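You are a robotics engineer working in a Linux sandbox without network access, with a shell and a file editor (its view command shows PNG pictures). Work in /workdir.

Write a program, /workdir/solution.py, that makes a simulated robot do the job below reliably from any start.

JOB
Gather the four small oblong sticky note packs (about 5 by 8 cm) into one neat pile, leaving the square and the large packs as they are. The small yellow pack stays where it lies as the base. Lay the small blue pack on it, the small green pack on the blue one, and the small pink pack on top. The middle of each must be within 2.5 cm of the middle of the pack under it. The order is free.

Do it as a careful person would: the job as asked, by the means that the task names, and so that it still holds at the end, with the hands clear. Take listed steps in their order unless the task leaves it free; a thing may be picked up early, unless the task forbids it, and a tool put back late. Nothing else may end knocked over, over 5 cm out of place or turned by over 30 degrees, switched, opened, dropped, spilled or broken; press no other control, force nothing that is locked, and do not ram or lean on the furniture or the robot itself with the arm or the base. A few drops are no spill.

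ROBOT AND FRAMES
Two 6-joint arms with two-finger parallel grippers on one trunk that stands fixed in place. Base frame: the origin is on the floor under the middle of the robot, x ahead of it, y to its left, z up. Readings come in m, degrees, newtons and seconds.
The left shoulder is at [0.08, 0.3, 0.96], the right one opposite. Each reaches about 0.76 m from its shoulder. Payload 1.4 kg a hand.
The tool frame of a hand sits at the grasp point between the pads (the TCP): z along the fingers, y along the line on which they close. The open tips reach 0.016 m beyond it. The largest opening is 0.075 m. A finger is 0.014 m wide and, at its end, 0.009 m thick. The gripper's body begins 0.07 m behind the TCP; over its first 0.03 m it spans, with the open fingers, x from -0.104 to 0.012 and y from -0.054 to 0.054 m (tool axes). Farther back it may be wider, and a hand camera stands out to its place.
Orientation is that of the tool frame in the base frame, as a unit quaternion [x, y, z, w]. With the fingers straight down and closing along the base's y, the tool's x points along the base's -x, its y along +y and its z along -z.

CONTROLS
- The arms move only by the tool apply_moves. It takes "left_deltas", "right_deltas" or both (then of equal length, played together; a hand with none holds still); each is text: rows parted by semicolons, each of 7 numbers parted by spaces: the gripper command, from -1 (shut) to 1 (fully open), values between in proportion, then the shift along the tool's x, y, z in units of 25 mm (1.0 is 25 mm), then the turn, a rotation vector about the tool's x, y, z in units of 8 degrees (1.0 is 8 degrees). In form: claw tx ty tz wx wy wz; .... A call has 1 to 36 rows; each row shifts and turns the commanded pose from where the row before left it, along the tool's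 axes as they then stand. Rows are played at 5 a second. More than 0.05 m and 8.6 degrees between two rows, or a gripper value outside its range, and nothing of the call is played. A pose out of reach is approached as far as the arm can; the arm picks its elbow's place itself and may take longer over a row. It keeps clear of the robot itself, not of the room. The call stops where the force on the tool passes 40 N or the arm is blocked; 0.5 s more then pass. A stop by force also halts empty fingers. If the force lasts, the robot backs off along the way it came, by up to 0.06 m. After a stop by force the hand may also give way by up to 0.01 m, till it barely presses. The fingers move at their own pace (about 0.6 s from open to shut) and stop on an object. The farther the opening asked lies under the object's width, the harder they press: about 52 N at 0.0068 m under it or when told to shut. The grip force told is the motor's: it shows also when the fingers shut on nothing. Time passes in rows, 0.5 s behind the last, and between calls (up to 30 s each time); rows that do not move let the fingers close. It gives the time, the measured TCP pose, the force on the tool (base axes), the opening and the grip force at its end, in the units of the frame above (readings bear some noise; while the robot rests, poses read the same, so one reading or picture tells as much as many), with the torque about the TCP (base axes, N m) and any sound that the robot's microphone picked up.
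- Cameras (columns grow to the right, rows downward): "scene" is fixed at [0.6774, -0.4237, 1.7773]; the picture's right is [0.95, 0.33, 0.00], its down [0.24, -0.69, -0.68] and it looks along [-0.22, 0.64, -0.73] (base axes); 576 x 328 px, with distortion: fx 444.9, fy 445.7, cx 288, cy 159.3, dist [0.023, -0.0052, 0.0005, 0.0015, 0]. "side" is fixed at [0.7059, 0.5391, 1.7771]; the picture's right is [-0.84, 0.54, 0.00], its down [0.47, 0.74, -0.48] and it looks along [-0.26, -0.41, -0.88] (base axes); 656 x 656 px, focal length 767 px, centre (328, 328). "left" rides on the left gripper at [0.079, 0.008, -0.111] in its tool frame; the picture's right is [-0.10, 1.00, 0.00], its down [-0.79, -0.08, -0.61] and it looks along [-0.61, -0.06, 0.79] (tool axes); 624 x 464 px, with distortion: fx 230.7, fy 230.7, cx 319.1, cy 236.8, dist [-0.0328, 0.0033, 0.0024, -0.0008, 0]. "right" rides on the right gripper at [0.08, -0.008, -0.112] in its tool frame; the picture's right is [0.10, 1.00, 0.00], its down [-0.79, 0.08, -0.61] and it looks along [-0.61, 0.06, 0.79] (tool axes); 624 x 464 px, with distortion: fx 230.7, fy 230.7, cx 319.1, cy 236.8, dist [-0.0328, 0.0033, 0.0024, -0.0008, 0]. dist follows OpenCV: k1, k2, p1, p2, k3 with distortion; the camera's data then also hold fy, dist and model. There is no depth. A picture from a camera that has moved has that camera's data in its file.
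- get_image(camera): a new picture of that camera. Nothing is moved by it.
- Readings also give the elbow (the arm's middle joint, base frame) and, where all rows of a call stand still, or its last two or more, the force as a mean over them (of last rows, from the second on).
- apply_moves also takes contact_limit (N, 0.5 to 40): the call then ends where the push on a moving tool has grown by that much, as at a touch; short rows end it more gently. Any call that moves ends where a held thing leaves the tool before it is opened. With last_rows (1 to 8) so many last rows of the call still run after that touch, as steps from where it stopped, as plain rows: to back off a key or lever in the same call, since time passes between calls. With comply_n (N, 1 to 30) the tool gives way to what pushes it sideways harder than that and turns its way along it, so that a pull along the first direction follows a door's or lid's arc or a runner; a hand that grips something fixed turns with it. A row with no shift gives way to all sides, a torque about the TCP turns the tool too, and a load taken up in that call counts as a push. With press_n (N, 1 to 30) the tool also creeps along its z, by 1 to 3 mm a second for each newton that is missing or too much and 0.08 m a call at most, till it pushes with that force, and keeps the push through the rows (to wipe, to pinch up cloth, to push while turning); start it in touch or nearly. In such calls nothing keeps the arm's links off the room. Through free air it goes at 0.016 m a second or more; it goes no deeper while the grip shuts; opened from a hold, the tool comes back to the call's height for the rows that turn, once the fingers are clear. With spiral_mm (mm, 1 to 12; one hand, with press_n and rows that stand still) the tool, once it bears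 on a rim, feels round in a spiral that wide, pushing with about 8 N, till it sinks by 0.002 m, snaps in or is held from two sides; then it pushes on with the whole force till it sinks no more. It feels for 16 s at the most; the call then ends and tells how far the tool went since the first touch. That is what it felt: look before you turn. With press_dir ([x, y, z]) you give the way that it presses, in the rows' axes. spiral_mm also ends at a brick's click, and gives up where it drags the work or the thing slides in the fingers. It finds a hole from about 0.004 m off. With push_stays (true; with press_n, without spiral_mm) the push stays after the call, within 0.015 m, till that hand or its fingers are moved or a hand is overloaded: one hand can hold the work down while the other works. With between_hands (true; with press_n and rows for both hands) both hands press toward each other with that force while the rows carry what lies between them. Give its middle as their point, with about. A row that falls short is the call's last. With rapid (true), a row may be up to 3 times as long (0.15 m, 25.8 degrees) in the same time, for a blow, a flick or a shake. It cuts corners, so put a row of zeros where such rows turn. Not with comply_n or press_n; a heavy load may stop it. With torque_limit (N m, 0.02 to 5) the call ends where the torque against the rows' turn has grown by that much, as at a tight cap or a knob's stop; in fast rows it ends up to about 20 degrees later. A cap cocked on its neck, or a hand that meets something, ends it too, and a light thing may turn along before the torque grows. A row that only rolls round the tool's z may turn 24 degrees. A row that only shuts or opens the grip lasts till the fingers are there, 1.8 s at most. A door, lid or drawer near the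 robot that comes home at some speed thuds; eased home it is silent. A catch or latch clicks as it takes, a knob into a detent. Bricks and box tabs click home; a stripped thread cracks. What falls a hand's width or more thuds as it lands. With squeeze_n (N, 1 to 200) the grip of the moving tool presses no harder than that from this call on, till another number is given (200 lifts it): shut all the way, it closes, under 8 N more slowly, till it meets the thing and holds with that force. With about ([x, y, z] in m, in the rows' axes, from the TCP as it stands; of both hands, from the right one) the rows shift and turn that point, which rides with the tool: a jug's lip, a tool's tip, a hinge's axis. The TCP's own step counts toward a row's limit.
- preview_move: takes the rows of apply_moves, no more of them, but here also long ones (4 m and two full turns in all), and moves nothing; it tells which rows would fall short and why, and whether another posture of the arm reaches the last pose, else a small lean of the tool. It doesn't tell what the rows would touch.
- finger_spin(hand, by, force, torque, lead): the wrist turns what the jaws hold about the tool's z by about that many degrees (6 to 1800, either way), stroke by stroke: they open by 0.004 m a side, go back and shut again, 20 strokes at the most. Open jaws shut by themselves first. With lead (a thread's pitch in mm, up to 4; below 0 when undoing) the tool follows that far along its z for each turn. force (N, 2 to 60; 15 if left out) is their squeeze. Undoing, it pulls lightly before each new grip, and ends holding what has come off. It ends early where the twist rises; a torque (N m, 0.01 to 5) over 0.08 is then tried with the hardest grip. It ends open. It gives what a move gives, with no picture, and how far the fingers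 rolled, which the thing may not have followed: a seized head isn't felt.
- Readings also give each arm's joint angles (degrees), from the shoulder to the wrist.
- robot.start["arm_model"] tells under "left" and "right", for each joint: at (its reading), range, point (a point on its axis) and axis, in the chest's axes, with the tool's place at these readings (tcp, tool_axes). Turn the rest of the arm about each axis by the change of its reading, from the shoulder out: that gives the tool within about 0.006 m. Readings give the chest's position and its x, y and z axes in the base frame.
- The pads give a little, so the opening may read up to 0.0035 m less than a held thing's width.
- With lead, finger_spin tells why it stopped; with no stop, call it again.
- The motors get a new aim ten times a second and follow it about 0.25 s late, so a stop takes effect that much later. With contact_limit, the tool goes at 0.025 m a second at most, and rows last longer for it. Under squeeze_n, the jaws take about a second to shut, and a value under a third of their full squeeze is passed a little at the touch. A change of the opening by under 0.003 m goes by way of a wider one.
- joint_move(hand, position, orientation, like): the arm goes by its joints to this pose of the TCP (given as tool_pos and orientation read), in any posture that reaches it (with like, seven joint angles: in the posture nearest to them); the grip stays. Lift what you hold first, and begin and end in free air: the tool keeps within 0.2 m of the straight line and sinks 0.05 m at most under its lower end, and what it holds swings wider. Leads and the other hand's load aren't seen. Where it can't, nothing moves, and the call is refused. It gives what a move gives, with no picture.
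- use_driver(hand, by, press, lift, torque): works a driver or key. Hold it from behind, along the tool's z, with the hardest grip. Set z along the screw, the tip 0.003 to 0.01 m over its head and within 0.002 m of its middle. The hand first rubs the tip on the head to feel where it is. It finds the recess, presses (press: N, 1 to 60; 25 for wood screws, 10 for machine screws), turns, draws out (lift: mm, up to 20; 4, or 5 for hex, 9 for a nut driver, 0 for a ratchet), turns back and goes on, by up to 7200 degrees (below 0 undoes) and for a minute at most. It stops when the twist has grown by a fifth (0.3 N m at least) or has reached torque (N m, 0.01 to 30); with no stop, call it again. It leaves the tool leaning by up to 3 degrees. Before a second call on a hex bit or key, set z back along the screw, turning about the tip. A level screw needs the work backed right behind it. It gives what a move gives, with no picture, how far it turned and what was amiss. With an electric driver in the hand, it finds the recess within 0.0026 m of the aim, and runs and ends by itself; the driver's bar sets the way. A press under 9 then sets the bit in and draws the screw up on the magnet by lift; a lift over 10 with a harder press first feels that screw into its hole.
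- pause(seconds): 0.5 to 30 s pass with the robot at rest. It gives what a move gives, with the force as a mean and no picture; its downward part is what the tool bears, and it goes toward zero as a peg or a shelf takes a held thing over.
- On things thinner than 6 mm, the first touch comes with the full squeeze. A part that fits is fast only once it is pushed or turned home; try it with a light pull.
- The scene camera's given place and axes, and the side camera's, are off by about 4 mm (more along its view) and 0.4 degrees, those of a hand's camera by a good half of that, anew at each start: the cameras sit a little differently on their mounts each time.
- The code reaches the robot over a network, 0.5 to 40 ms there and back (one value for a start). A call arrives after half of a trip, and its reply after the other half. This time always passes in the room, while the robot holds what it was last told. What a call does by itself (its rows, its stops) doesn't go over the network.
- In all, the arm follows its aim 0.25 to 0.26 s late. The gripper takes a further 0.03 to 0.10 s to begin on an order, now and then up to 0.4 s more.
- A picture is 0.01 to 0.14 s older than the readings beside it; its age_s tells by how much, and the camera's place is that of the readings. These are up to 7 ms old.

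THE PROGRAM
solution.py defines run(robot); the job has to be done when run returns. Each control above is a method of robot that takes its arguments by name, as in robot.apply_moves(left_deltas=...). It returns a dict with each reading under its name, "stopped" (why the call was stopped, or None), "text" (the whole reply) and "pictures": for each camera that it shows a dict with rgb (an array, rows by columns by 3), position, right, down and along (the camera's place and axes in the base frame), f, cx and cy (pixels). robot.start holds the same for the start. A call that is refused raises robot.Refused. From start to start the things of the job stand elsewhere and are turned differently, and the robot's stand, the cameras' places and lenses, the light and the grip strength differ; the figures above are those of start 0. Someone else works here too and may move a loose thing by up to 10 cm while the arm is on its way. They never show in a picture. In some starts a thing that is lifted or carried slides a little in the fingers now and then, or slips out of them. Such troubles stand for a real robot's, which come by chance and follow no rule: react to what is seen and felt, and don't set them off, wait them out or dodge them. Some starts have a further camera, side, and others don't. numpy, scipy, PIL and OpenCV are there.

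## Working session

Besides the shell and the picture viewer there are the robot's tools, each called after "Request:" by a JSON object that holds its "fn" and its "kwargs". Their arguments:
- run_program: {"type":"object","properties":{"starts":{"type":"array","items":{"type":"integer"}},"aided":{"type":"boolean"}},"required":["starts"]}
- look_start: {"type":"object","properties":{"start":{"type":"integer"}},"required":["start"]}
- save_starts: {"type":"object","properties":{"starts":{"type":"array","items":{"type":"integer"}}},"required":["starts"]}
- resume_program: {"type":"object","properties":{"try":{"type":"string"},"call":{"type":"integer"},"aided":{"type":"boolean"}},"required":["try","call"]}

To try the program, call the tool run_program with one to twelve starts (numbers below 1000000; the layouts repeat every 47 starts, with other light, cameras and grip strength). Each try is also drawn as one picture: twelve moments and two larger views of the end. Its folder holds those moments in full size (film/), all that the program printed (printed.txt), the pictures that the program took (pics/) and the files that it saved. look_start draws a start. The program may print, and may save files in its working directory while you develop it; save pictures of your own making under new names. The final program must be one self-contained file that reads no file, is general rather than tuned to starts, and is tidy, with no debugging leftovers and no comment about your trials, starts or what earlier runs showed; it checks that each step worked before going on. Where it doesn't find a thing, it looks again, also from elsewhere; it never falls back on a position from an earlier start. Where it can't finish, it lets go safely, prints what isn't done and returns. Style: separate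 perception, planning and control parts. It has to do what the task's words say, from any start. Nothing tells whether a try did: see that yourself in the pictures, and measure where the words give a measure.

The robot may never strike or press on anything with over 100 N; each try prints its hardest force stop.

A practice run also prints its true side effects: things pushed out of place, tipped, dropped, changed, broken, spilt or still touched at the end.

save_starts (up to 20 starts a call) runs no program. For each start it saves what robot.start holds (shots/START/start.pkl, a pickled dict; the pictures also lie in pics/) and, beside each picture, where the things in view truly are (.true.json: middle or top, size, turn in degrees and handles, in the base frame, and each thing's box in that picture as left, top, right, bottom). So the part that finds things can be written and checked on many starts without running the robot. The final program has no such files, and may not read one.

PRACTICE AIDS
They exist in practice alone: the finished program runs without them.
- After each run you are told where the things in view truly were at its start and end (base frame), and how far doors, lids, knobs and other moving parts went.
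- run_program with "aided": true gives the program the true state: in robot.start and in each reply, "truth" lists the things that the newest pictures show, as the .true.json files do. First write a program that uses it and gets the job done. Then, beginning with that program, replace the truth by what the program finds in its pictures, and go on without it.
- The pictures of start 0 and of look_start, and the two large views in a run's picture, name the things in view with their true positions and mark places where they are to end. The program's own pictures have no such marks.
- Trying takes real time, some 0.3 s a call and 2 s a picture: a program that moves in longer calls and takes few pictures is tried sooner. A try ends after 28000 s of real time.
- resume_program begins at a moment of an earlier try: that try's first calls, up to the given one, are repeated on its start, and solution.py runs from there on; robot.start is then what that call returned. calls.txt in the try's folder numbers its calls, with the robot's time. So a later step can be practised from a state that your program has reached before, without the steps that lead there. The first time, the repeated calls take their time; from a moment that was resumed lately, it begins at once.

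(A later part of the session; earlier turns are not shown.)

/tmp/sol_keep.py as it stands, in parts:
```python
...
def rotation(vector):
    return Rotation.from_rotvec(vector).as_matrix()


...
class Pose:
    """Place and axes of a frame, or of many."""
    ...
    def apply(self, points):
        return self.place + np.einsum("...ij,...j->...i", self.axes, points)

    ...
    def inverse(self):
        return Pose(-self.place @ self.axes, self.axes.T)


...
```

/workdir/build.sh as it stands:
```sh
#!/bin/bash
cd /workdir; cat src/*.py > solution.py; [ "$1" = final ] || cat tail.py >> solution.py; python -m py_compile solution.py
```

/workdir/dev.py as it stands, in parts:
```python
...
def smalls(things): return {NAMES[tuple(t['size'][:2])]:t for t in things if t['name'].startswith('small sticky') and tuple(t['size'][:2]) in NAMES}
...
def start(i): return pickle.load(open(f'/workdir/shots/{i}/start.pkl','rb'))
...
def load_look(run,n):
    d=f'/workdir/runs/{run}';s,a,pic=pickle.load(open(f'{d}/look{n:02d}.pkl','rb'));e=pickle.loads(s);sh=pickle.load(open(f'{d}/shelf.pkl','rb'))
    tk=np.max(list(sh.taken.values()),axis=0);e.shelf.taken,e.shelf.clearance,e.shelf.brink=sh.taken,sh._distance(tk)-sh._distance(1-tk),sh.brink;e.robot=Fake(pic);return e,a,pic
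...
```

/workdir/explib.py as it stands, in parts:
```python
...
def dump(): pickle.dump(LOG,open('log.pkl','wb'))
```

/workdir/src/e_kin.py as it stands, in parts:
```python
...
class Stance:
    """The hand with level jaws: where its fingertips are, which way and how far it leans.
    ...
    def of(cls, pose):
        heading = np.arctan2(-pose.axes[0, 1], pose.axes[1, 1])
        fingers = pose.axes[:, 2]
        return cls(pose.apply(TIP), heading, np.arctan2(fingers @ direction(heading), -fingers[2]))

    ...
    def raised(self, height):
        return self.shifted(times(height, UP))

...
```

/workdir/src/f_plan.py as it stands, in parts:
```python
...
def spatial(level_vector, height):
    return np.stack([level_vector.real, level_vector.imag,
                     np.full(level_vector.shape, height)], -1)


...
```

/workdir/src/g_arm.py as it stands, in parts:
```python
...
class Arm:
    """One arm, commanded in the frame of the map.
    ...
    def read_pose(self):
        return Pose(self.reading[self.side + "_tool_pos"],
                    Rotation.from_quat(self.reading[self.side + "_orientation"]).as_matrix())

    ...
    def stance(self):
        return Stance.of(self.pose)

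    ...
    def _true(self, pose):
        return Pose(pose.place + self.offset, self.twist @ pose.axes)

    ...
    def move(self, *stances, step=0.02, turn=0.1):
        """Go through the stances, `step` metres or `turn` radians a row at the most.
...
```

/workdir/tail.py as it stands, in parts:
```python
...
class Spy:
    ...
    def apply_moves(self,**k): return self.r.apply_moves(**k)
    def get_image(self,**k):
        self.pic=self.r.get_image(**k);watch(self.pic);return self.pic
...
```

View /workdir/runs/024_start24/film.png

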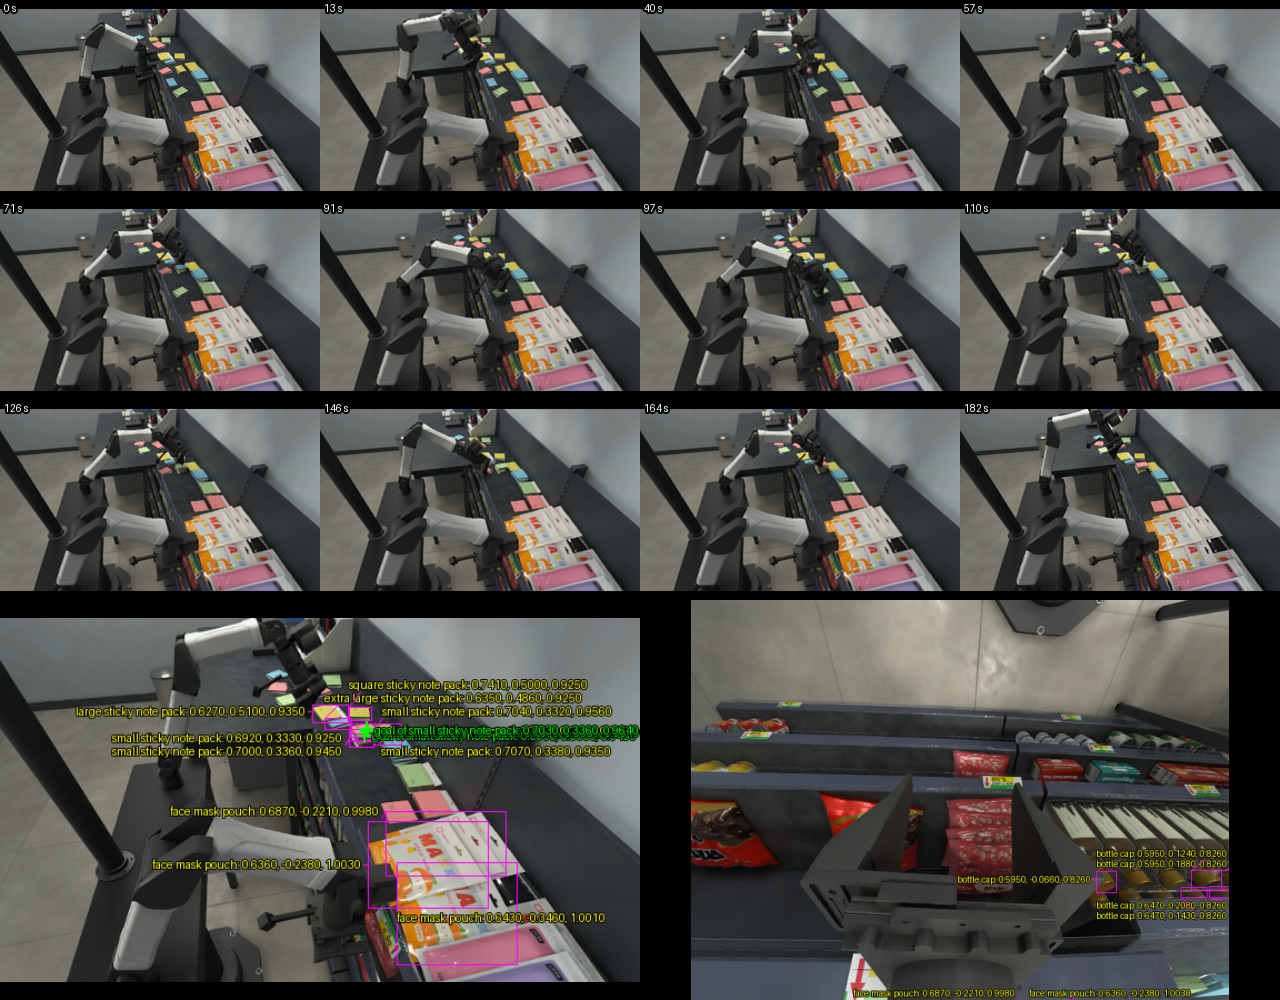

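```bash
cd /workdir && grep -v '^        \.' runs/024_start16/dbg.txt | head -32 | cut -c1-260; echo; sed -n '/== place/,/== pick/p' runs/024_start24/dbg.txt | head -24 | cut -c1-260
```

```text
start b[562 250 0 y64 l0] y[640 394 0 y-75 l0] g[587 141 0 y32 l0] p[527 407 0 y2 l0] ['scene', 'right', 'left', 'side']
== survey
    chart 0.9400 mount [ 0.   0.3 -0.6] ('0.9225', 'y[626 398 0 y-75 l0] b[556 257 0 y65 l0] g[583 152 0 y33 l0] p[519 409 0 y2 l0]') 17.1s
   plan_grasp -> ((556 257 1.5 h63 t44) 0.0750) 0.2s
== pick b[556 257 0 y65 l0] (556 257 1.5 h63 t44) 0.0750
    look 1 at (555 259 57.1 h62 t45) off [-5.3 12.8 -4.6] [1.  2.2 1.9] y[626 398 0 y-75 l0] b[556 259 0 y65 l0] g[583 150 0 y33 l0] p[518 409 0 y3 l0]   3.7s
       true b[562 250 0 y64 l0] y[640 394 0 y-75 l0] g[587 141 0 y32 l0] p[527 407 0 y2 l0]
    look 2 at (555 258 38.7 h63 t45) off [-6.1 11.8 -4. ] [1.2 2.  1.8] y[627 398 0 y-75 l0] b[556 258 0 y65 l0] g[583 150 0 y33 l0] p[518 409 0 y3 l0]   2.7s
       true b[562 250 0 y64 l0] y[640 394 0 y-75 l0] g[587 141 0 y32 l0] p[527 407 0 y2 l0]
     lower (556 258 1.5 h63 t44) at (555 258 1.5 h63 t44) gap 74.8 sl 21 t29
     set_opening 0.0000 at (555 259 3.7 h63 t44) gap 52.5 sl 19 t30
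== place .
    look 3 at (621 388 48.4 h-32 t41) off [-10.4   2.6 -14.8] [-1.4  6.9  1. ] y[638 403 0 y-76 l0] g[583 151 0 y33 l0] p[528 412 0 y1 l0]  held b[622 385 45 y-32 l6] 5.1s
       true b[622 376 43 y-30 l6] y[640 394 0 y-75 l0] g[587 141 0 y32 l0] p[527 407 0 y2 l0]
    look 4 at (619 406 47.2 h-0 t39) off [-26.6   5.4 -20.7] [-6.5  8.7  4.5] y[638 403 0 y-76 l0] g[583 151 0 y33 l0]? LOST ['pink'] held b[620 405 43 y0 l8] 2.9s
       true b[654 401 70 y-1 l2] y[640 394 0 y-75 l0] g[587 141 0 y32 l0] p[527 407 0 y2 l0]
== seek
    look 5 at (470 302 120.4 h2 t30) off [-20.5  15.6 -19.6] [-6.8  6.9  8.1] y[639 403 0 y-76 l0] g[583 150 0 y34 l0] LOST ['pink'] held b[468 301 116 y3 l16] 2.9s
       true b[490 290 126 y-1 l13] y[640 394 0 y-75 l0] g[587 141 0 y32 l0] p[527 407 0 y2 l0]
    look 6 at (482 353 134.9 h-5 t31) off [-14.8   4.8 -11.3] [-1.8  4.5  4.2] y[615 403 0 y-72 l0] g[582 151 0 y34 l0] p[508 409 0 y5 l0]  held b[481 353 130 y-3 l13] 3.7s
       true b[495 346 133 y-4 l13] y[640 394 0 y-75 l0] g[587 141 0 y32 l0] p[527 407 0 y2 l0]
    look 7 at (609 401 64.4 h-2 t44) off [-19.7   3.6 -13.5] [-2.2  4.9  5.7] y[616 403 0 y-72 l0] g[582 151 0 y34 l0] p[506 406 0 y6 l0]  held b[610 401 60 y-0 l2] 3.2s
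       true b[629 392 61 y-4 l2] y[640 394 0 y-75 l0] g[587 141 0 y32 l0] p[527 407 0 y2 l0]
     lower (615 403 18.1 h-4 t44) at (615 403 17.3 h-3 t44) gap 52.5 sl 38 t66
     set_opening 0.0750 at (615 403 17.3 h-3 t44) gap 74.7 sl 38 t67
== inspect b[616 403 10 y-1 l0] blue
    look 8 blue at (571 396 63.6 h10 t35) off [-20.5   4.4 -13.1] [-1.9  4.1  5.3] y[615 402 0 y-71 l0] g[582 151 0 y36 l0] p[506 407 0 y5 l0] b[613 402 10 y-1 l0]   3.8s
       true b[635 393 10 y-5 l0] y[640 394 0 y-75 l0] g[587 141 0 y32 l0] p[527 407 0 y2 l0]
   plan_grasp -> ((582 151 1.5 h30 t44) 0.0750) 0.1s
== pick g[582 151 0 y36 l0] (582 151 1.5 h30 t44) 0.0750
    look 9 at (597 163 58.2 h28 t47) off [ -6.6  14.9 -10. ] [1.  2.5 4.2] y[614 403 0 y-71 l0] g[582 151 0 y35 l0] p[507 406 0 y5 l0] b[614 403 10 y-1 l0]   3.4s
       true b[635 393 10 y-5 l0] y[640 394 0 y-75 l0] g[587 141 0 y32 l0] p[527 407 0 y2 l0]

== place .
        . 18 (597 216 51.8 h-63 t48) aim-read [ 0.3 -0.7 -6.7] F [-9.2 -0.4 -4. ]
        . 44 (689 345 51.7 h-7 t47) aim-read [ 1.9  2.2 -6.7] F [-0.1 -0.3 -0.2]
    look 3 at (688 342 52.8 h-7 t49) off [-6.2 10.4  8.9] [-2.  -1.3  3.7] y[698 347 -0 y-81 l0] g[625 116 -0 y27 l0]? p[586 341 -0 y26 l0]?  held b[690 341 48 y-7 l11] 2.7s
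       true b[696 327 41 y-9 l18] y[692 332 0 y-82 l0] g[620 102 0 y25 l0] p[587 330 0 y25 l0]
        . 13 (694 350 40.0 h6 t49) aim-read [ 1.  -2.4 -4.2] F [3.6 0.  1.3]
        . 2 (695 348 32.6 h6 t49) aim-read [ 1.3 -2.3 -1.9] F [ 0.7 -0.3  0.2]
        . 2 (695 349 27.6 h6 t49) aim-read [ 1.4 -3.  -1.8] F [4.6 1.1 2. ]
        . 2 (695 348 24.2 h6 t49) aim-read [ 1.4 -3.3 -2. ] F [11.1  1.2  3.1]
     lower (696 347 24.9 h6 t50) at (695 348 24.2 h6 t49) gap 52.1 sl 10 t66
        . 1 (696 348 23.8 h6 t49) aim-read [ 0.9 -3.2 -1.6] F [2.7 0.5 1. ]
     set_opening 0.0750 at (696 348 23.8 h6 t49) gap 74.9 sl 9 t67
== inspect b[697 348 10 y6 l0] blue
        . 19 (697 349 51.4 h6 t50) aim-read [-0.8 -0.3 -7.4] F [ 1.7 -0.8  0.9]
        . 22 (601 343 61.9 h4 t34) aim-read [-1.2 -2.3  2.1] F [10.1  1.6  2.1]
    look 4 blue at (605 342 60.9 h5 t36) off [-3.1  9.6  7.8] [-0.8 -2.7  4. ] y[697 346 -0 y-80 l0] g[626 116 -0 y26 l0] p[586 342 -0 y26 l0] b[708 350 10 y7 l0]   3.7s
       true b[707 338 10 y6 l0] y[692 333 0 y-82 l0] g[620 102 0 y25 l0] p[587 330 0 y25 l0]
   plan_grasp -> ((619 113 1.5 h18 t48) 0.0750) 0.1s
== pick g[626 116 -0 y26 l0] (619 113 1.5 h18 t48) 0.0750
== place .
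        . 24 (617 115 50.9 h18 t48) aim-read [ 1.3 -2.4 -5. ] F [-2.5  1.4 -1.7]
        . 44 (691 347 54.6 h6 t50) aim-read [ 2.8  0.3 -8.8] F [ 3.1 -2.   0.9]
    look 7 at (687 346 55.3 h7 t51) off [-6.   7.7  9.9] [-1.6 -3.   3.3] y[697 345 -0 y-81 l0] p[586 344 -0 y26 l0]? b[707 350 10 y7 l0]  held g[698 348 55 y6 l4] 2.1s
       true b[707 338 10 y6 l0] y[692 333 0 y-82 l0] g[696 335 55 y5 l3] p[587 330 0 y25 l0]
```

```bash
cd /workdir && cat rl.py t7.py dev.py; python rl.py 024_start16 3 024_start16:4
```

```text
# replay looks: rl.py RUN n n n ... ; -b shows the state before the look
from dev import *
ims=[];run=sys.argv[1];before='-b' in sys.argv
for n in [a for a in sys.argv[2:] if a[0]!='-']:
    if ':' in n: run,n=n.split(':')
    e,a,pic=load_look(run,int(n));t=time.time()
    if not before: e.look(*a)
    print(run,n,state(e),'%.1fs'%(time.time()-t));print('    true',ft(pic))
    im=shown(e)[330:850,220:1020].copy();cv2.putText(im,f'{run} {n}',(5,510),0,0.6,(0,255,255),1);ims.append(im)
while len(ims)%2: ims.append(ims[0]*0)
cv2.imwrite('m.png',np.vstack([np.hstack(ims[k:k+2]) for k in range(0,len(ims),2)]))
from dev import *
run,n=sys.argv[1].split(':');e,a,pic=load_look(run,int(n))
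view=e.hand_view();view.backdrop=e.shelf.backdrop(view)
if e.held is not None: e._follow_held(view)
packs=e.shelf.besides(None);ims=[]
def snap(tag,reach=8):
    im=draw(view,packs,2)
    bd=cv2.resize(view.backdrop['yellow'],None,fx=2,fy=2,interpolation=0);cv2.drawContours(im,cv2.findContours(bd,cv2.RETR_LIST,cv2.CHAIN_APPROX_NONE)[0],-1,(255,0,255),1)
    for b in packs:
        o=Outline(view,b,packs,reach)
        for p in o.edge: cv2.circle(im,tuple(int(v) for v in p*2+0.5),2,(0,255,0),-1)
    im=im[::-1,::-1][330:850,220:1020].copy();cv2.putText(im,tag,(5,510),0,0.6,(0,255,255),1);ims.append(im)
    print(tag,(Stance.of(e._hand_in(view)).tip-UP*e.shelf.height)*1000,[(b.colour,np.round(e._agreement(view,b),2)*100) for b in packs])
snap('believed')
steady=[b for b in packs if e._agreement(view,b)[1]>0.25]
align(view,steady,HAND_DRIFT,FINE,800,packs);snap('aligned')
fit([view],steady,[(view,HAND_DRIFT)],(),(8,6,4,3),packs);snap('fit')
ev=view.evidence('yellow')[0];ims.append(cv2.cvtColor(cv2.resize(np.clip(ev*255+110,0,255).astype(np.uint8),None,fx=2,fy=2)[::-1,::-1][330:850,220:1020].copy(),cv2.COLOR_GRAY2BGR))
cv2.imwrite('m.png',np.vstack([np.hstack(ims[k:k+2]) for k in range(0,len(ims),2)]))
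import glob,pickle,json,sys,time
sys.path.insert(0,'/workdir')
exec(''.join(open(f).read() for f in sorted(glob.glob('/workdir/src/*.py'))))
NAMES={(0.079,0.054):'blue',(0.079,0.061):'yellow',(0.084,0.054):'green',(0.079,0.059):'pink'}
def smalls(things): return {NAMES[tuple(t['size'][:2])]:t for t in things if t['name'].startswith('small sticky') and tuple(t['size'][:2]) in NAMES}
def truth(i): return smalls(json.load(open(f'/workdir/shots/{i}/pics/000_scene.true.json'))['things'])
def start(i): return pickle.load(open(f'/workdir/shots/{i}/start.pkl','rb'))
def draw(view,boxes,s=2,labels=None,gamma=0.8):
    im=cv2.resize((np.clip(view.rgb,0,1)**gamma*255).astype(np.uint8)[...,::-1],None,fx=s,fy=s,interpolation=cv2.INTER_CUBIC).copy()
    fr=cv2.resize(view.free,None,fx=s,fy=s,interpolation=cv2.INTER_NEAREST)
    cv2.drawContours(im,cv2.findContours(fr,cv2.RETR_LIST,cv2.CHAIN_APPROX_NONE)[0],-1,(255,128,0),1)
    for k,b in enumerate(boxes):
        if ((b.points(CORNERS)-view.place)@view.axes[:,2]).min()<0.01: continue
        px=(view.project(b.points(CORNERS))+0.5)*s-0.5
        cv2.polylines(im,[np.int32(cv2.convexHull(px.astype(np.float32))*8)],True,(0,0,255),1,cv2.LINE_AA,3)
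        if labels: cv2.putText(im,labels[k],tuple(int(v) for v in px.mean(0)-[20,0]),0,0.4,(255,0,255),1)
    return im
def log(run): return pickle.load(open(f'/workdir/runs/{run}/log.pkl','rb'))
def looks(run):
    L=log(run);side=L[0]['side'];out=[]
    for a,b in zip(L,L[1:]):
        if b['tag']=='pic' and side in b['pictures']:
            out.append((np.array(a[side+'_tool_pos']),Rotation.from_quat(a[side+'_orientation']).as_matrix(),a[side+'_finger_gap'],b['pictures'][side],a))
    return L[0],side,out
np.set_printoptions(suppress=True,precision=1,linewidth=200)
def fb(b,h=0.92): return '%s[%.0f %.0f %.0f y%.0f l%.0f]'%(b.colour[0],*(b.foot[:2]*1000),(b.foot[2]-h)*1000,np.degrees(fold(b.yaw)),np.degrees(b.lean))
def ft(r): return ' '.join('%s[%.0f %.0f %.0f y%.0f l%.0f]'%(c[0],t['centre'][0]*1000,t['centre'][1]*1000,t['centre'][2]*1000-925,np.degrees(fold(np.radians(t['yaw']))),t['tilt']) for c,t in smalls(r.get('truth',[])).items())
class Fake:
    def __init__(self,pic): self.pic=pic
    def get_image(self,**k): return self.pic
def load_look(run,n):
    d=f'/workdir/runs/{run}';s,a,pic=pickle.load(open(f'{d}/look{n:02d}.pkl','rb'));e=pickle.loads(s);sh=pickle.load(open(f'{d}/shelf.pkl','rb'))
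    tk=np.max(list(sh.taken.values()),axis=0);e.shelf.taken,e.shelf.clearance,e.shelf.brink=sh.taken,sh._distance(tk)-sh._distance(1-tk),sh.brink;e.robot=Fake(pic);return e,a,pic
def state(e):
    h=e.shelf.height;s=e.arm.stance
    return 'tip %s '%((s.tip-UP*h)*1000).round()+' '.join(fb(b,h)+('' if c in e.seen else '?') for c,b in e.shelf.packs.items())+(' LOST %s'%list(e.lost) if e.lost else '')+(' held '+fb(e.held.at(e.arm.pose.then(e.held.pose)),h) if e.held is not None else '')
def shown(e,s=2):
    v=e.hand_view();B=list(e.shelf.packs.values())+([e.held.at(e.arm.pose.then(e.held.pose))] if e.held is not None else [])
    return draw(v,B,s)[::-1,::-1]
024_start16 3 tip [621. 388.  48.] y[638 403 0 y-76 l0] g[583 151 0 y33 l0] p[528 412 0 y1 l0] held b[622 385 45 y-32 l6] 2.3s
    true b[622 376 43 y-30 l6] y[640 394 0 y-75 l0] g[587 141 0 y32 l0] p[527 407 0 y2 l0]
024_start16 4 tip [619. 406.  47.] y[638 403 0 y-76 l0] g[583 151 0 y33 l0]? LOST ['pink'] held b[620 405 43 y0 l8] 0.8s
    true b[654 401 70 y-1 l2] y[640 394 0 y-75 l0] g[587 141 0 y32 l0] p[527 407 0 y2 l0]
```

View /workdir/m.png

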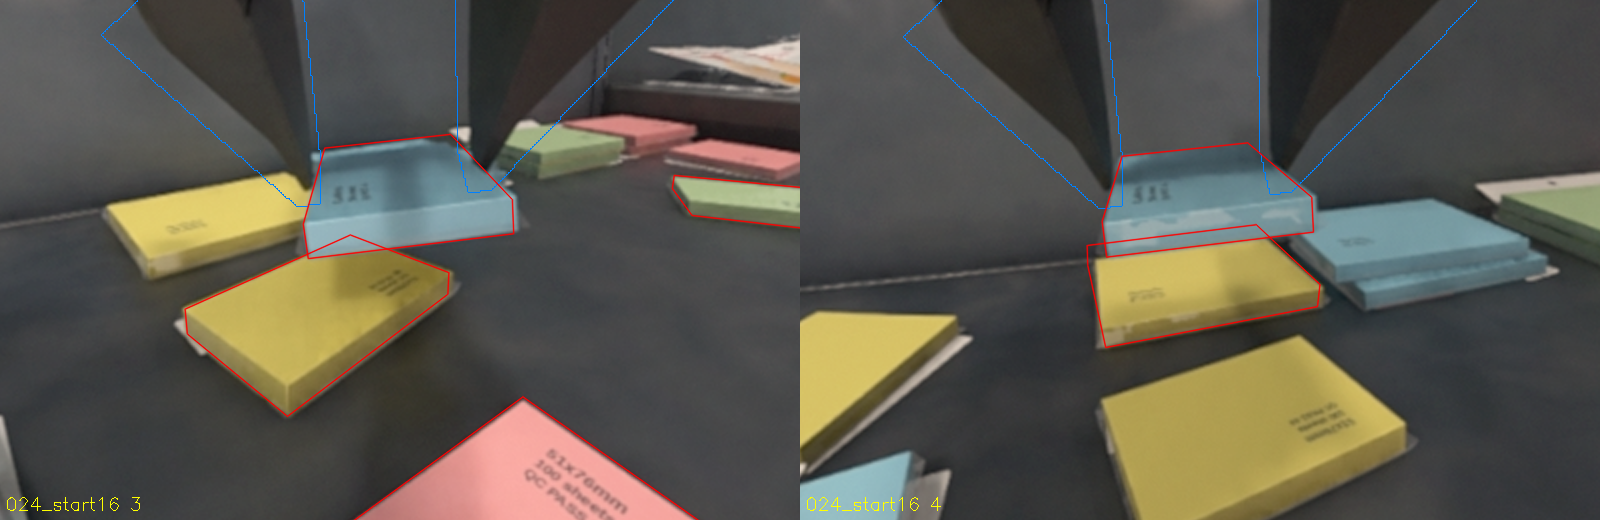

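```bash
cd /workdir && sed -n '/== place/,/== seek/p' runs/024_start16/dbg.txt | head -14 | cut -c1-260; sed -n 14,26p runs/024_start16/calls.txt | cut -c1-200
```

```text
== place .
        . 13 (556 259 57.9 h63 t44) aim-read [ 0.  -0.4 -9.8] F [-7.4  3.3 -4.1]
        . 55 (627 398 59.4 h-32 t44) aim-read [  0.1   1.  -11.2] F [-10.4  -4.4  -3.5]
    look 3 at (621 388 48.4 h-32 t41) off [-10.4   2.6 -14.8] [-1.4  6.9  1. ] y[638 403 0 y-76 l0] g[583 151 0 y33 l0] p[528 412 0 y1 l0]  held b[622 385 45 y-32 l6] 5.1s
       true b[622 376 43 y-30 l6] y[640 394 0 y-75 l0] g[587 141 0 y32 l0] p[527 407 0 y2 l0]
        . 9 (636 404 53.1 h-4 t41) aim-read [-0.2  0.3 -2.8] F [8.4 2.1 3.1]
    look 4 at (619 406 47.2 h-0 t39) off [-26.6   5.4 -20.7] [-6.5  8.7  4.5] y[638 403 0 y-76 l0] g[583 151 0 y33 l0]? LOST ['pink'] held b[620 405 43 y0 l8] 2.9s
       true b[654 401 70 y-1 l2] y[640 394 0 y-75 l0] g[587 141 0 y32 l0] p[527 407 0 y2 l0]
== seek
== place .
        . 9 (582 151 55.7 h29 t44) aim-read [ 1.  -0.3 -9.5] F [-6.4  4.2 -4.2]
        . 21 (613 402 54.5 h-1 t44) aim-read [ 1.8  1.  -8.2] F [-10.2  -2.8  -4.3]
    look 11 at (598 390 52.2 h1 t41) off [-19.7   3.9 -11.7] [-2.3  5.5  5.9] y[615 403 0 y-71 l0] p[506 406 0 y6 l0] b[614 403 10 y-1 l0]  held g[600 389 50 y0 l5] 2.6s
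       true b[635 393 10 y-5 l0] y[640 394 0 y-75 l0] g[617 381 50 y-4 l4] p[527 407 0 y2 l0]
14 28.9 s apply_moves
15 30.3 s apply_moves
16 33.4 s apply_moves
17 41.2 s apply_moves
18 45.5 s apply_moves
19 45.5 s get_image
20 49.6 s apply_moves
21 49.6 s get_image
22 53.8 s apply_moves
23 53.8 s get_image
24 56.1 s apply_moves
25 56.1 s get_image
26 60.1 s apply_moves
```

```bash
cd /workdir && cat > solution.py <<'E'
import numpy as np
from scipy.spatial.transform import Rotation
np.set_printoptions(suppress=True,precision=1,linewidth=200)
def run(robot):
    def show(tag,r):
        p=robot.get_image(camera='left')
        t=[t for t in p['truth'] if t['name'].startswith('small st') and abs(t['size'][1]-.054)<1e-4 and abs(t['size'][0]-.079)<1e-4][0]
        print(tag,'t%.1f'%p.get('time_s',0),'read',np.array(r['left_tool_pos'])*1000,'true-read',(np.array(t['centre'])-r['left_tool_pos'])*1000,t['yaw'],t['tilt'],np.array(r['left_joint angles']),np.array(r['left_force']))
    show('0',robot.start)
    show('p',robot.pause(seconds=0.5));show('p',robot.pause(seconds=2))
    R=Rotation.from_quat(robot.start['left_orientation']).as_matrix()
    def mv(tag,d,n=2):
        v=np.array(d)@R/25/n
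        show(tag,robot.apply_moves(left_deltas='; '.join(['-1 %f %f %f 0 0 0'%tuple(v)]*n)))
    mv('up',[0,0,15]);mv('down',[0,0,-15]);mv('down',[0,0,-10]);mv('in',[-20,0,0]);mv('out',[20,0,0]);mv('up',[0,0,20]);mv('in',[-20,0,0]);mv('down',[0,0,-10]);mv('out',[20,0,0]);mv('left',[0,20,0]);mv('right',[0,-20,0])
E
```

```text
(no output)
```

Request:
{"fn": "resume_program", "kwargs": {"try": "024_start16", "call": 20, "aided": true}}

```text
start 16: the program ran to its end; ended at 64 s after 27 calls; force stops 0; side effects: notes blue m1 is still touched; picture: runs/025_start16/film.png
truly, at the start (base frame, m): small sticky note pack middle [0.562, 0.25, 0.925], turned 64.0 degrees; small sticky note pack middle [0.64, 0.394, 0.925], turned 105.0 degrees; small sticky note pack middle [0.587, 0.141, 0.925], turned 32.0 degrees; small sticky note pack middle [0.527, 0.407, 0.925], turned -178.0 degrees; bottle cap middle [0.545, 0.301, 0.826], turned -91.0 degrees; bottle cap middle [0.545, 0.365, 0.826], turned -87.0 degrees; bottle cap middle [0.545, 0.238, 0.826], turned -89.0 degrees; bottle cap middle [0.545, 0.174, 0.826], turned -94.0 degrees; bottle cap middle [0.597, 0.258, 0.826], turned -90.0 degrees; rice wine bottle middle [0.545, 0.301, 0.731], turned -91.0 degrees; bottle cap middle [0.597, 0.193, 0.826], turned -86.0 degrees; rice wine bottle middle [0.545, 0.365, 0.731], turned -87.0 degrees; rice wine bottle middle [0.545, 0.238, 0.731], turned -89.0 degrees; bottle cap middle [0.545, 0.111, 0.826], turned -85.0 degrees; rice wine bottle middle [0.545, 0.174, 0.731], turned -94.0 degrees; rice wine bottle middle [0.597, 0.258, 0.731], turned -90.0 degrees
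truly, at the end (base frame, m): small sticky note pack middle [0.644, 0.399, 0.965], turned -2.0 degrees; small sticky note pack middle [0.64, 0.394, 0.925], turned 105.0 degrees; small sticky note pack middle [0.587, 0.141, 0.925], turned 32.0 degrees; small sticky note pack middle [0.527, 0.407, 0.925], turned -178.0 degrees; large sticky note pack middle [0.737, 0.394, 0.925], turned -84.0 degrees; extra large sticky note pack middle [0.585, 0.536, 0.925], turned -73.0 degrees; large sticky note pack middle [0.743, 0.279, 0.935], turned -90.0 degrees; large sticky note pack middle [0.738, 0.272, 0.925], turned -85.0 degrees; square sticky note pack middle [0.691, 0.55, 0.925], turned -105.0 degrees; large sticky note pack middle [0.577, 0.56, 0.935], turned -82.0 degrees; bottle cap middle [0.597, 0.258, 0.826], turned -90.0 degrees; bottle cap middle [0.545, 0.238, 0.826], turned -89.0 degrees; bottle cap middle [0.597, 0.193, 0.826], turned -86.0 degrees; lid middle [0.642, 0.485, 0.722], turned -84.0 degrees; large sticky note pack middle [0.744, 0.139, 0.936], turned -94.0 degrees; lid middle [0.724, 0.485, 0.722], turned -89.0 degrees
0 t0.0 read [ 640.9  402.8 1008.4] true-read [  6.1  -2.8 -29.4] -2.0 2 [-12.3  42.3   0.   50.4  40.7  78.6 -13.1] [-4.4 -0.3 -0.7]
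p t0.0 read [ 640.9  402.7 1008.6] true-read [  6.1  -3.7 -29.6] -2.0 2 [-12.3  42.2   0.   50.5  40.7  78.6 -13.2] [-0.9  1.2 -0.9]
p t0.0 read [ 640.9  402.6 1008.6] true-read [  6.1  -3.6 -29.6] -2.0 2 [-12.3  42.2   0.   50.5  40.7  78.6 -13.2] [0.1 0.1 0.2]
up t0.0 read [ 639.2  403.4 1028.4] true-read [  5.8  -4.4 -28.4] -2.0 1 [-12.4  42.4   0.   46.   44.3  78.6 -13.2] [-14.8  -3.7  -6.8]
down t0.0 read [ 639.5  402.4 1001.3] true-read [  5.5  -3.4 -29.3] -2.0 3 [-12.2  43.1   0.   49.9  41.6  78.6 -13.2] [6.2 1.6 2.8]
down t0.0 read [640.  402.1 987.4] true-read [  5.   -3.1 -29.4] -2.0 3 [-12.2  42.8   0.   53.5  38.6  78.6 -13.2] [6.8 1.6 3. ]
in t0.0 read [620.2 400.2 989.2] true-read [  5.8  -5.2 -29.2] -2.0 3 [-12.5  36.7   0.   63.3  34.9  78.5 -13.2] [8.2 2.1 1.9]
out t0.0 read [ 639.8  402.6 1004. ] true-read [  6.2  -3.6 -29. ] -2.0 1 [-12.3  40.6   0.   54.7  37.3  78.6 -13.2] [-9.7 -1.  -3.6]
up t0.0 read [ 639.   402.3 1023.7] true-read [  6.   -3.3 -28.7] -2.0 2 [-12.3  41.9   0.   47.9  42.9  78.6 -13.2] [-7.5 -1.6 -3.6]
in t0.0 read [ 620.3  400.3 1009.5] true-read [  5.7  -5.3 -30.5] -2.0 3 [-12.5  37.1   0.   58.2  39.3  78.5 -13.2] [13.7  3.5  2.9]
down t0.0 read [620.  400.7 998. ] true-read [  6.   -5.7 -30. ] -2.0 3 [-12.5  36.8   0.   61.2  36.8  78.5 -13.2] [7.9 1.8 1.1]
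out t0.0 read [ 639.9  402.9 1013.9] true-read [  6.1  -3.9 -28.9] -2.0 1 [-12.3  41.    0.   52.   39.5  78.6 -13.2] [-13.7  -2.9  -5. ]
left t0.0 read [ 639.7  421.1 1012.6] true-read [  7.3  -6.1 -29.6] -1.0 2 [-14.2  42.9   0.   48.7  41.4  77.5 -14.2] [-7.7 -2.7 -4.6]
right t0.0 read [638.7 402.5 995.2] true-read [  5.3  -3.5 -30.2] -2.0 4 [-12.3  43.    0.   51.3  40.8  78.5 -13.2] [9.9 1.9 1.8]
```

```bash
cd /workdir && ./build.sh && cat > q.py <<'E'
from dev import *
for n in (1,2,3,4,5,6,7):
    e,a,pic=load_look('024_start16',n);p=pic['pictures']['left'];r=e.arm.reading
    T=smalls(pic['truth'])['blue']
    oh=e.arm.read_pose.inverse().apply(np.array(p['position']))
    print(n,'age',p.get('age_s'),'read',e.arm.read_pose.place*1000,'true-read',(np.array(T['centre'])-e.arm.read_pose.place)*1000,T['tilt'],'cam on hand',oh*1000,r['left_joint angles'],r['time_s'])
    if n==4: print(r['text']);print({k:v for k,v in pic.items() if k not in('pictures','truth')})
E
python q.py
```

```text
1 age 0.035 read [556.8 239.9 999.8] true-read [  5.2  10.1 -74.8] 0 cam on hand [  79.5    8.6 -111.6] [16.2, 41.3, 0.0, 48.6, 72.6, 132.3, 71.6] 23.0
2 age 0.032 read [558.3 240.4 980.8] true-read [  3.7   9.6 -55.8] 0 cam on hand [  79.4    8.5 -111.7] [16.2, 44.1, 0.0, 47.7, 73.4, 132.6, 72.5] 25.3
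3 age 0.034 read [ 627.   389.3 1001.6] true-read [ -5.  -13.3 -33.6] 6 cam on hand [  80.2    7.7 -112. ] [-15.7, 54.5, 0.0, 26.9, 63.9, 56.9, -38.9] 45.5
4 age 0.041 read [ 640.3  402.3 1006.5] true-read [ 13.7  -1.3 -11.5] 2 cam on hand [  79.7    8.1 -112.2] [-12.3, 42.2, 0.0, 50.9, 40.4, 78.5, -13.2] 49.6
time_s: 49.6
left_tool_pos: [0.6403, 0.4023, 1.0065]
left_orientation: [0.047, 0.914, -0.003, 0.403]
left_force: [8.4, 2.1, 3.1]
left_ft_torque: [-0.02, 0.01, -0.1]
left_finger_gap: 0.0525
left_gripper_force: 52.8
left_joint angles: [-12.3, 42.2, 0.0, 50.9, 40.4, 78.5, -13.2]
left_elbow: [0.2525, 0.339, 1.1578]
right_tool_pos: [0.3064, -0.2993, 0.8844]
right_orientation: [-0.003, 1.0, 0.004, 0.002]
right_force: [0.8, -0.3, -0.9]
right_ft_torque: [-0.02, -0.01, -0.03]
right_finger_gap: 0.075
right_gripper_force: 0.0
right_joint angles: [-0.1, 7.9, 0.0, 118.3, 53.5, 89.5, -0.4]
right_elbow: [0.1131, -0.3016, 1.2194]
left joints allow a turn about the tool's z of: [100.0, -130.0]
chest position: [0.0001, 0.0001, 0.96]
chest axes: [[1.0, 0.0, 0.0], [0.0, 1.0, 0.0], [0.0, 0.0, 1.0]]
{'stopped': None, 'text': 'taken', 'taken': ''}
5 age 0.031 read [ 487.9  286.4 1079.4] true-read [  2.1   3.6 -28.4] 13 cam on hand [  80.     7.8 -112.1] [4.1, 13.3, 0.0, 71.8, 58.1, 94.4, -5.2] 53.8
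6 age 0.038 read [ 493.3  347.2 1085.5] true-read [  1.7  -1.2 -27.5] 13 cam on hand [  80.2    8.5 -111.8] [-5.5, 15.9, 0.0, 66.9, 61.0, 87.7, -15.7] 56.1
7 age 0.038 read [ 622.1  397.8 1016.1] true-read [  6.9  -5.8 -30.1] 2 cam on hand [  80.1    8.3 -112.2] [-12.6, 36.1, 0.0, 59.3, 37.8, 76.5, -15.7] 60.1
```

```bash
cd /workdir && cat src/*.py > solution.py && cat >> solution.py <<'E'

import pickle,time
np.set_printoptions(suppress=True,precision=1,linewidth=200)
def run(robot):
    st=pickle.load(open('/workdir/shots/16/start.pkl','rb'))
    class R:
        start={**st,**robot.start}
        apply_moves=robot.apply_moves
    arm=Arm(R,'left');s0=arm.stance.raised(0.005)
    def trace(tag):
        out=[]
        for k in range(9):
            p=robot.get_image(camera='left');q=p['pictures']['left']
            t=[t for t in p['truth'] if t['name'].startswith('small st') and abs(t['size'][1]-.054)<1e-4 and abs(t['size'][0]-.079)<1e-4][0]
            out.append('%4.0f/%4.0f'%((t['centre'][2]-q['position'][2])*1000,q['position'][2]*1000-1000));time.sleep(0.1)
        print(tag,arm.reading['left_joint angles'][3],' '.join(out),np.array(arm.reading['left_force']))
    trace('rest')
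    s1=Stance(s0.tip+[0.015,0.016,0.005],np.radians(-4),np.radians(41))
    for k in range(3):
        arm.move(s1);trace('to')
        arm.move(s0);trace('back')
    s2=Stance([0.5,0.3,1.04],0,np.radians(30))
    for k in range(2):
        arm.move(s2);trace('far')
        arm.move(s1);trace('near')
E
```

```text
(no output)
```

Request:
{"fn": "resume_program", "kwargs": {"try": "024_start16", "call": 18, "aided": true}}

```text
start 16: the program ran to its end; ended at 130 s after 113 calls; force stops 0; side effects: none; picture: runs/026_start16/film.png
truly, at the start (base frame, m): small sticky note pack middle [0.562, 0.25, 0.925], turned 64.0 degrees; small sticky note pack middle [0.64, 0.394, 0.925], turned 105.0 degrees; small sticky note pack middle [0.587, 0.141, 0.925], turned 32.0 degrees; small sticky note pack middle [0.527, 0.407, 0.925], turned -178.0 degrees; bottle cap middle [0.545, 0.301, 0.826], turned -91.0 degrees; bottle cap middle [0.545, 0.365, 0.826], turned -87.0 degrees; bottle cap middle [0.545, 0.238, 0.826], turned -89.0 degrees; bottle cap middle [0.545, 0.174, 0.826], turned -94.0 degrees; bottle cap middle [0.597, 0.258, 0.826], turned -90.0 degrees; rice wine bottle middle [0.545, 0.301, 0.731], turned -91.0 degrees; bottle cap middle [0.597, 0.193, 0.826], turned -86.0 degrees; rice wine bottle middle [0.545, 0.365, 0.731], turned -87.0 degrees; rice wine bottle middle [0.545, 0.238, 0.731], turned -89.0 degrees; bottle cap middle [0.545, 0.111, 0.826], turned -85.0 degrees; rice wine bottle middle [0.545, 0.174, 0.731], turned -94.0 degrees; rice wine bottle middle [0.597, 0.258, 0.731], turned -90.0 degrees
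truly, at the end (base frame, m): small sticky note pack middle [0.625, 0.377, 0.935], turned -30.0 degrees; small sticky note pack middle [0.64, 0.394, 0.925], turned 105.0 degrees; small sticky note pack middle [0.587, 0.141, 0.925], turned 32.0 degrees; small sticky note pack middle [0.527, 0.407, 0.925], turned -178.0 degrees; large sticky note pack middle [0.737, 0.394, 0.925], turned -84.0 degrees; extra large sticky note pack middle [0.585, 0.536, 0.925], turned -73.0 degrees; large sticky note pack middle [0.743, 0.279, 0.935], turned -90.0 degrees; large sticky note pack middle [0.738, 0.272, 0.925], turned -85.0 degrees; large sticky note pack middle [0.577, 0.56, 0.935], turned -82.0 degrees; square sticky note pack middle [0.691, 0.55, 0.925], turned -105.0 degrees; bottle cap middle [0.597, 0.258, 0.826], turned -90.0 degrees; bottle cap middle [0.545, 0.238, 0.826], turned -89.0 degrees; bottle cap middle [0.597, 0.193, 0.826], turned -86.0 degrees; lid middle [0.642, 0.485, 0.722], turned -84.0 degrees; bottle cap middle [0.545, 0.174, 0.826], turned -94.0 degrees; rice wine bottle middle [0.545, 0.365, 0.731], turned -87.0 degrees
rest 29.1  -49/  20  -49/  20  -49/  20  -49/  20  -49/  20  -49/  20  -49/  20  -49/  20  -49/  20 [-4.9 -2.  -0.4]
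to 25.8 -102/  37 -100/  35 -100/  35 -100/  35 -100/  35 -100/  35 -100/  35 -100/  35 -100/  35 [9.5 2.5 2.8]
back 26.4  -78/  13  -79/  14  -67/   2  -60/  -5  -58/  -7  -62/  -3  -65/   0  -65/   0  -68/   3 [-29.   -9.5 -13.7]
to 28.4  -89/  24  -90/  25  -90/  25  -90/  25  -90/  25  -90/  25  -90/  25  -90/  25  -90/  25 [-6.9 -0.3 -3.6]
back 28.0  -73/   8  -73/   8  -73/   8  -73/   8  -73/   8  -73/   8  -73/   8  -73/   8  -73/   8 [-6.3 -2.4 -2.3]
to 27.4  -93/  28  -93/  28  -93/  28  -93/  28  -93/  28  -91/  26  -91/  26  -91/  26  -91/  26 [-2.6  0.1 -0.9]
back 28.4  -66/   1  -65/   0  -67/   2  -69/   4  -69/   4  -69/   4  -69/   4  -69/   4  -69/   4 [9.8 3.8 2. ]
far 60.5 -174/ 109 -174/ 109 -174/ 109 -174/ 109 -174/ 109 -174/ 109 -174/ 109 -174/ 109 -174/ 109 [9.  0.7 4.8]
near 26.2  -95/  30  -94/  29  -94/  29  -94/  29  -94/  29  -94/  29  -94/  29  -94/  29  -94/  29 [6.4 1.4 2.3]
far 59.9 -176/ 111 -176/ 111 -176/ 111 -176/ 111 -176/ 111 -176/ 111 -176/ 111 -176/ 111 -176/ 111 [4.5 1.2 1.7]
near 27.0  -97/  32  -97/  32  -97/  32  -96/  31  -96/  31  -96/  31  -96/  31  -96/  31  -96/  31 [9.8 1.3 3. ]
```

```bash
cd /workdir && python - <<'E'
from dev import *
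e3,_,_=load_look('024_start16',3);e4,_,pic=load_look('024_start16',4)
pickle.dump(dict(a3=(e3.arm.aim.place,e3.arm.aim.axes),a4=(e4.arm.aim.place,e4.arm.aim.axes),off=e4.arm.offset,tw=e4.arm.twist),open('x.pkl','wb'))
print(smalls(pic['truth'])['yellow'])
E
cat src/*.py > solution.py && cat >> solution.py <<'E'

import pickle,time
np.set_printoptions(suppress=True,precision=1,linewidth=200)
def run(robot):
    st=pickle.load(open('/workdir/shots/16/start.pkl','rb'));x=pickle.load(open('/workdir/x.pkl','rb'))
    class R:
        start={**st,**robot.start}
        apply_moves=robot.apply_moves
    arm=Arm(R,'left');arm.offset,arm.twist=x['off'],x['tw'];arm.aim=Pose(*x['a3']);arm.opening=0
    s0=Stance.of(arm._true(arm.aim));s1=Stance.of(arm._true(Pose(*x['a4'])))
    def trace(tag):
        out=[]
        for k in range(8):
            p=robot.get_image(camera='left');q=p['pictures']['left']
            t=[t for t in p['truth'] if t['name'].startswith('small st') and abs(t['size'][1]-.054)<1e-4 and abs(t['size'][0]-.079)<1e-4][0]
            tcp=np.array(q['position'])+np.column_stack([q['right'],q['down'],q['along']])@[0,0,0.136]
            out.append('%4.0f/%4.0f'%((t['centre'][2]-tcp[2])*1000,tcp[2]*1000-1000));time.sleep(0.12)
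        print(tag,arm.reading['left_joint angles'][3],arm.gap,' '.join(out),np.array(arm.reading['left_force']))
    for k in range(3):
        arm.move(s1);trace('to')
        arm.move(s0);trace('back')
E
```

```text
{'name': 'small sticky note pack', 'centre': [0.64, 0.394, 0.925], 'size': [0.079, 0.061, 0.01], 'yaw': 105.0, 'tilt': 0, 'foot_top_z': [0.92, 0.93]}
```

Request:
{"fn": "resume_program", "kwargs": {"try": "024_start16", "call": 18, "aided": true}}

```text
start 16: the program ran to its end; ended at 67 s after 54 calls; force stops 0; side effects: notes blue m1 is still touched; picture: runs/027_start16/film.png
truly, at the start (base frame, m): small sticky note pack middle [0.562, 0.25, 0.925], turned 64.0 degrees; small sticky note pack middle [0.64, 0.394, 0.925], turned 105.0 degrees; small sticky note pack middle [0.587, 0.141, 0.925], turned 32.0 degrees; small sticky note pack middle [0.527, 0.407, 0.925], turned -178.0 degrees; bottle cap middle [0.545, 0.301, 0.826], turned -91.0 degrees; bottle cap middle [0.545, 0.365, 0.826], turned -87.0 degrees; bottle cap middle [0.545, 0.238, 0.826], turned -89.0 degrees; bottle cap middle [0.545, 0.174, 0.826], turned -94.0 degrees; bottle cap middle [0.597, 0.258, 0.826], turned -90.0 degrees; rice wine bottle middle [0.545, 0.301, 0.731], turned -91.0 degrees; bottle cap middle [0.597, 0.193, 0.826], turned -86.0 degrees; rice wine bottle middle [0.545, 0.365, 0.731], turned -87.0 degrees; rice wine bottle middle [0.545, 0.238, 0.731], turned -89.0 degrees; bottle cap middle [0.545, 0.111, 0.826], turned -85.0 degrees; rice wine bottle middle [0.545, 0.174, 0.731], turned -94.0 degrees; rice wine bottle middle [0.597, 0.258, 0.731], turned -90.0 degrees
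truly, at the end (base frame, m): small sticky note pack middle [0.631, 0.378, 0.971], turned -30.0 degrees; small sticky note pack middle [0.64, 0.394, 0.925], turned 105.0 degrees; small sticky note pack middle [0.587, 0.141, 0.925], turned 32.0 degrees; small sticky note pack middle [0.527, 0.407, 0.925], turned -178.0 degrees; large sticky note pack middle [0.737, 0.394, 0.925], turned -84.0 degrees; large sticky note pack middle [0.743, 0.279, 0.935], turned -90.0 degrees; large sticky note pack middle [0.738, 0.272, 0.925], turned -85.0 degrees; extra large sticky note pack middle [0.585, 0.536, 0.925], turned -73.0 degrees; square sticky note pack middle [0.691, 0.55, 0.925], turned -105.0 degrees; large sticky note pack middle [0.577, 0.56, 0.935], turned -82.0 degrees; bottle cap middle [0.597, 0.258, 0.826], turned -90.0 degrees; bottle cap middle [0.545, 0.238, 0.826], turned -89.0 degrees; bottle cap middle [0.597, 0.193, 0.826], turned -86.0 degrees; large sticky note pack middle [0.744, 0.139, 0.936], turned -94.0 degrees; bottle cap middle [0.545, 0.174, 0.826], turned -94.0 degrees; large sticky note pack middle [0.736, 0.138, 0.925], turned -93.0 degrees
to 50.0 0.0527  -35/  16  -35/  16  -35/  16  -35/  16  -35/  16  -35/  16  -35/  16  -35/  16 [-2.1  1.  -0.8]
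back 45.3 0.0527  -32/   4  -32/   4  -32/   4  -32/   4  -32/   4  -32/   4  -32/   4  -32/   4 [-8.5 -3.7 -3.7]
to 51.4 0.0527  -36/   4  -36/   4  -35/   4  -35/   4  -35/   4  -35/   4  -35/   4  -35/   4 [7.3 2.1 0.3]
back 45.4 0.0527  -33/   5  -33/   5  -33/   5  -33/   5  -33/   5  -33/   5  -33/   5  -33/   5 [3.2 1.  1. ]
to 51.9 0.0527  -35/   2  -34/   4  -34/   4  -34/   4  -35/   5  -35/   5  -35/   5  -35/   5 [-9.  -1.6 -5. ]
back 45.8 0.0527  -33/   4  -32/   3  -33/   4  -33/   4  -32/   3  -32/   3  -32/   3  -32/   3 [-12.7  -5.   -4.7]
```

```bash
cd /workdir && ./build.sh && cat > q.py <<'E'
from dev import *
import re
rows=[]
for d in sorted(glob.glob('runs/023_*')+glob.glob('runs/024_*')):
    last=None
    for l in open(d+'/dbg.txt'):
        m=re.match(r'    look (\d+).*off \[(.*?)\] \[(.*?)\]',l)
        if not m: continue
        n=int(m[1]);off=np.array(m[2].split(),float);tw=np.array(m[3].split(),float)
        e=pickle.loads(pickle.load(open(f'{d}/look{n:02d}.pkl','rb'))[0]);a=e.arm
        new=Pose(a.read_pose.place+off/1000,rotation(np.radians(tw))@a.read_pose.axes);old=a.pose
        cam=np.array([.08,0,-.111]);dc=(new.apply(cam)-old.apply(cam))*1000;dt=(new.place-old.place)*1000;dr=np.degrees(Rotation.from_matrix(new.axes@old.axes.T).as_rotvec())
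        j=np.array(a.reading[a.side+'_joint angles']);dj=np.abs(j-last).max() if last is not None else 99
        rows.append((d[5:],n,dt,dc,dr,j[3],last[3] if last is not None else 0,dj,'held' in l));last=j
D=np.array([np.r_[r[2],r[3],r[4]] for r in rows]);print(len(D),'rms',np.sqrt((D**2).mean(0)),'\nmax',np.abs(D).max(0))
for r in sorted(rows,key=lambda r:-np.linalg.norm(r[2]))[:14]: print(*r)
print('small moves')
for r in sorted([r for r in rows if r[7]<14],key=lambda r:-np.linalg.norm(r[2]))[:8]: print(*r)
E
python q.py
```

```text
319 rms [3.3 3.8 3.2 3.3 3.9 3.6 1.  1.1 0.7] 
max [16.2 18.5 23.1 15.6 23.5 17.9  5.   4.9  4. ]
023_start11 6 [12.3 -5.  23.1] [11.6 -4.2 17.9] [-1.9 -3.6 -0.3] 35.5 42.1 6.600000000000001 False
023_start11 5 [-11.7   2.9 -19.8] [-10.1   2.2 -15.5] [ 1.6  3.3 -0.1] 42.1 26.1 16.0 False
024_start36 14 [ -5.3 -18.5   0.4] [ -3.7 -23.5   2.4] [-0.9  0.6  2.3] 49.3 47.4 17.099999999999998 True
024_start16 11 [-14.5 -11.4  -2. ] [-13.4 -13.7   3.7] [-3.6  2.5  1.7] 64.9 57.2 51.3 True
024_start16 9 [13.9 10.5  3.1] [12.  11.9 -3.5] [ 3.  -1.5 -1.2] 50.2 57.2 41.3 False
024_start16 4 [-16.2   2.8  -5.9] [-15.6  -3.1  -2.3] [-4.8  1.8  3.8] 50.9 26.9 25.7 True
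023_start10 8 [ -1.5 -15.6   3.9] [ -2.7 -16.2  -5.1] [-3.2 -2.3  0.6] 58.8 73.0 42.400000000000006 True
024_start16 3 [ -4.3  -9.2 -10.8] [-1.1 -6.5 -4.7] [-2.7  4.9 -0.7] 26.9 47.7 111.4 True
024_start16 6 [  5.7 -10.8   8.3] [ 3.7 -6.9  3.6] [ 5.  -2.3 -4. ] 66.9 71.8 10.5 True
024_start18 8 [-9.   9.9 -4. ] [-8.6  9.   0.8] [ 2.3  0.6 -0.1] 39.3 82.0 42.7 True
023_start22 1 [-12.7   1.2   4.6] [-12.8   1.4   3.6] [-0.7 -0.2  0. ] 62.6 0 99 False
024_start18 3 [-8.6  9.1 -4.9] [-9.4  6.6  0.5] [2.2 1.1 0.8] 25.9 67.1 140.7 True
023_start10 5 [ 7.8  9.  -3.7] [ 7.7  7.9 -1.1] [2.6 0.2 0.2] 66.3 53.7 27.5 False
024_start36 5 [ 5.2 10.8 -1.8] [4.6 6.5 4. ] [3.5 1.2 1.2] 40.0 39.6 26.5 False
small moves
023_start11 6 [12.3 -5.  23.1] [11.6 -4.2 17.9] [-1.9 -3.6 -0.3] 35.5 42.1 6.600000000000001 False
024_start16 6 [  5.7 -10.8   8.3] [ 3.7 -6.9  3.6] [ 5.  -2.3 -4. ] 66.9 71.8 10.5 True
024_start18 4 [ 2.4  4.3 10.1] [0.8 3.5 7.3] [ 0.6 -2.2  0.3] 20.7 25.9 5.199999999999999 True
023_start10 6 [-6.1  7.3  3.3] [-4.6  8.8  8.6] [ 0.3  2.3 -0.7] 72.0 66.3 5.700000000000003 False
023_start17 9 [ 2.8 -2.2  9.1] [ 2.5 -2.   7.2] [-0.8 -1.2  0. ] 21.5 23.9 2.700000000000003 False
023_start10 7 [ 3.7 -3.6 -2.4] [ 3.5 -3.6 -4.1] [ 0.3 -0.9 -0. ] 73.0 72.0 3.8000000000000007 False
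024_start36 6 [ 3.9  2.1 -2. ] [ 4.8  4.3 -2.7] [-0.9  0.1 -0.8] 51.7 40.0 11.700000000000003 False
023_start14 10 [ 0.9 -4.  -0.2] [ 1.3 -4.   0.2] [-0.1  0.2  0.1] 57.2 50.7 6.5 False
```

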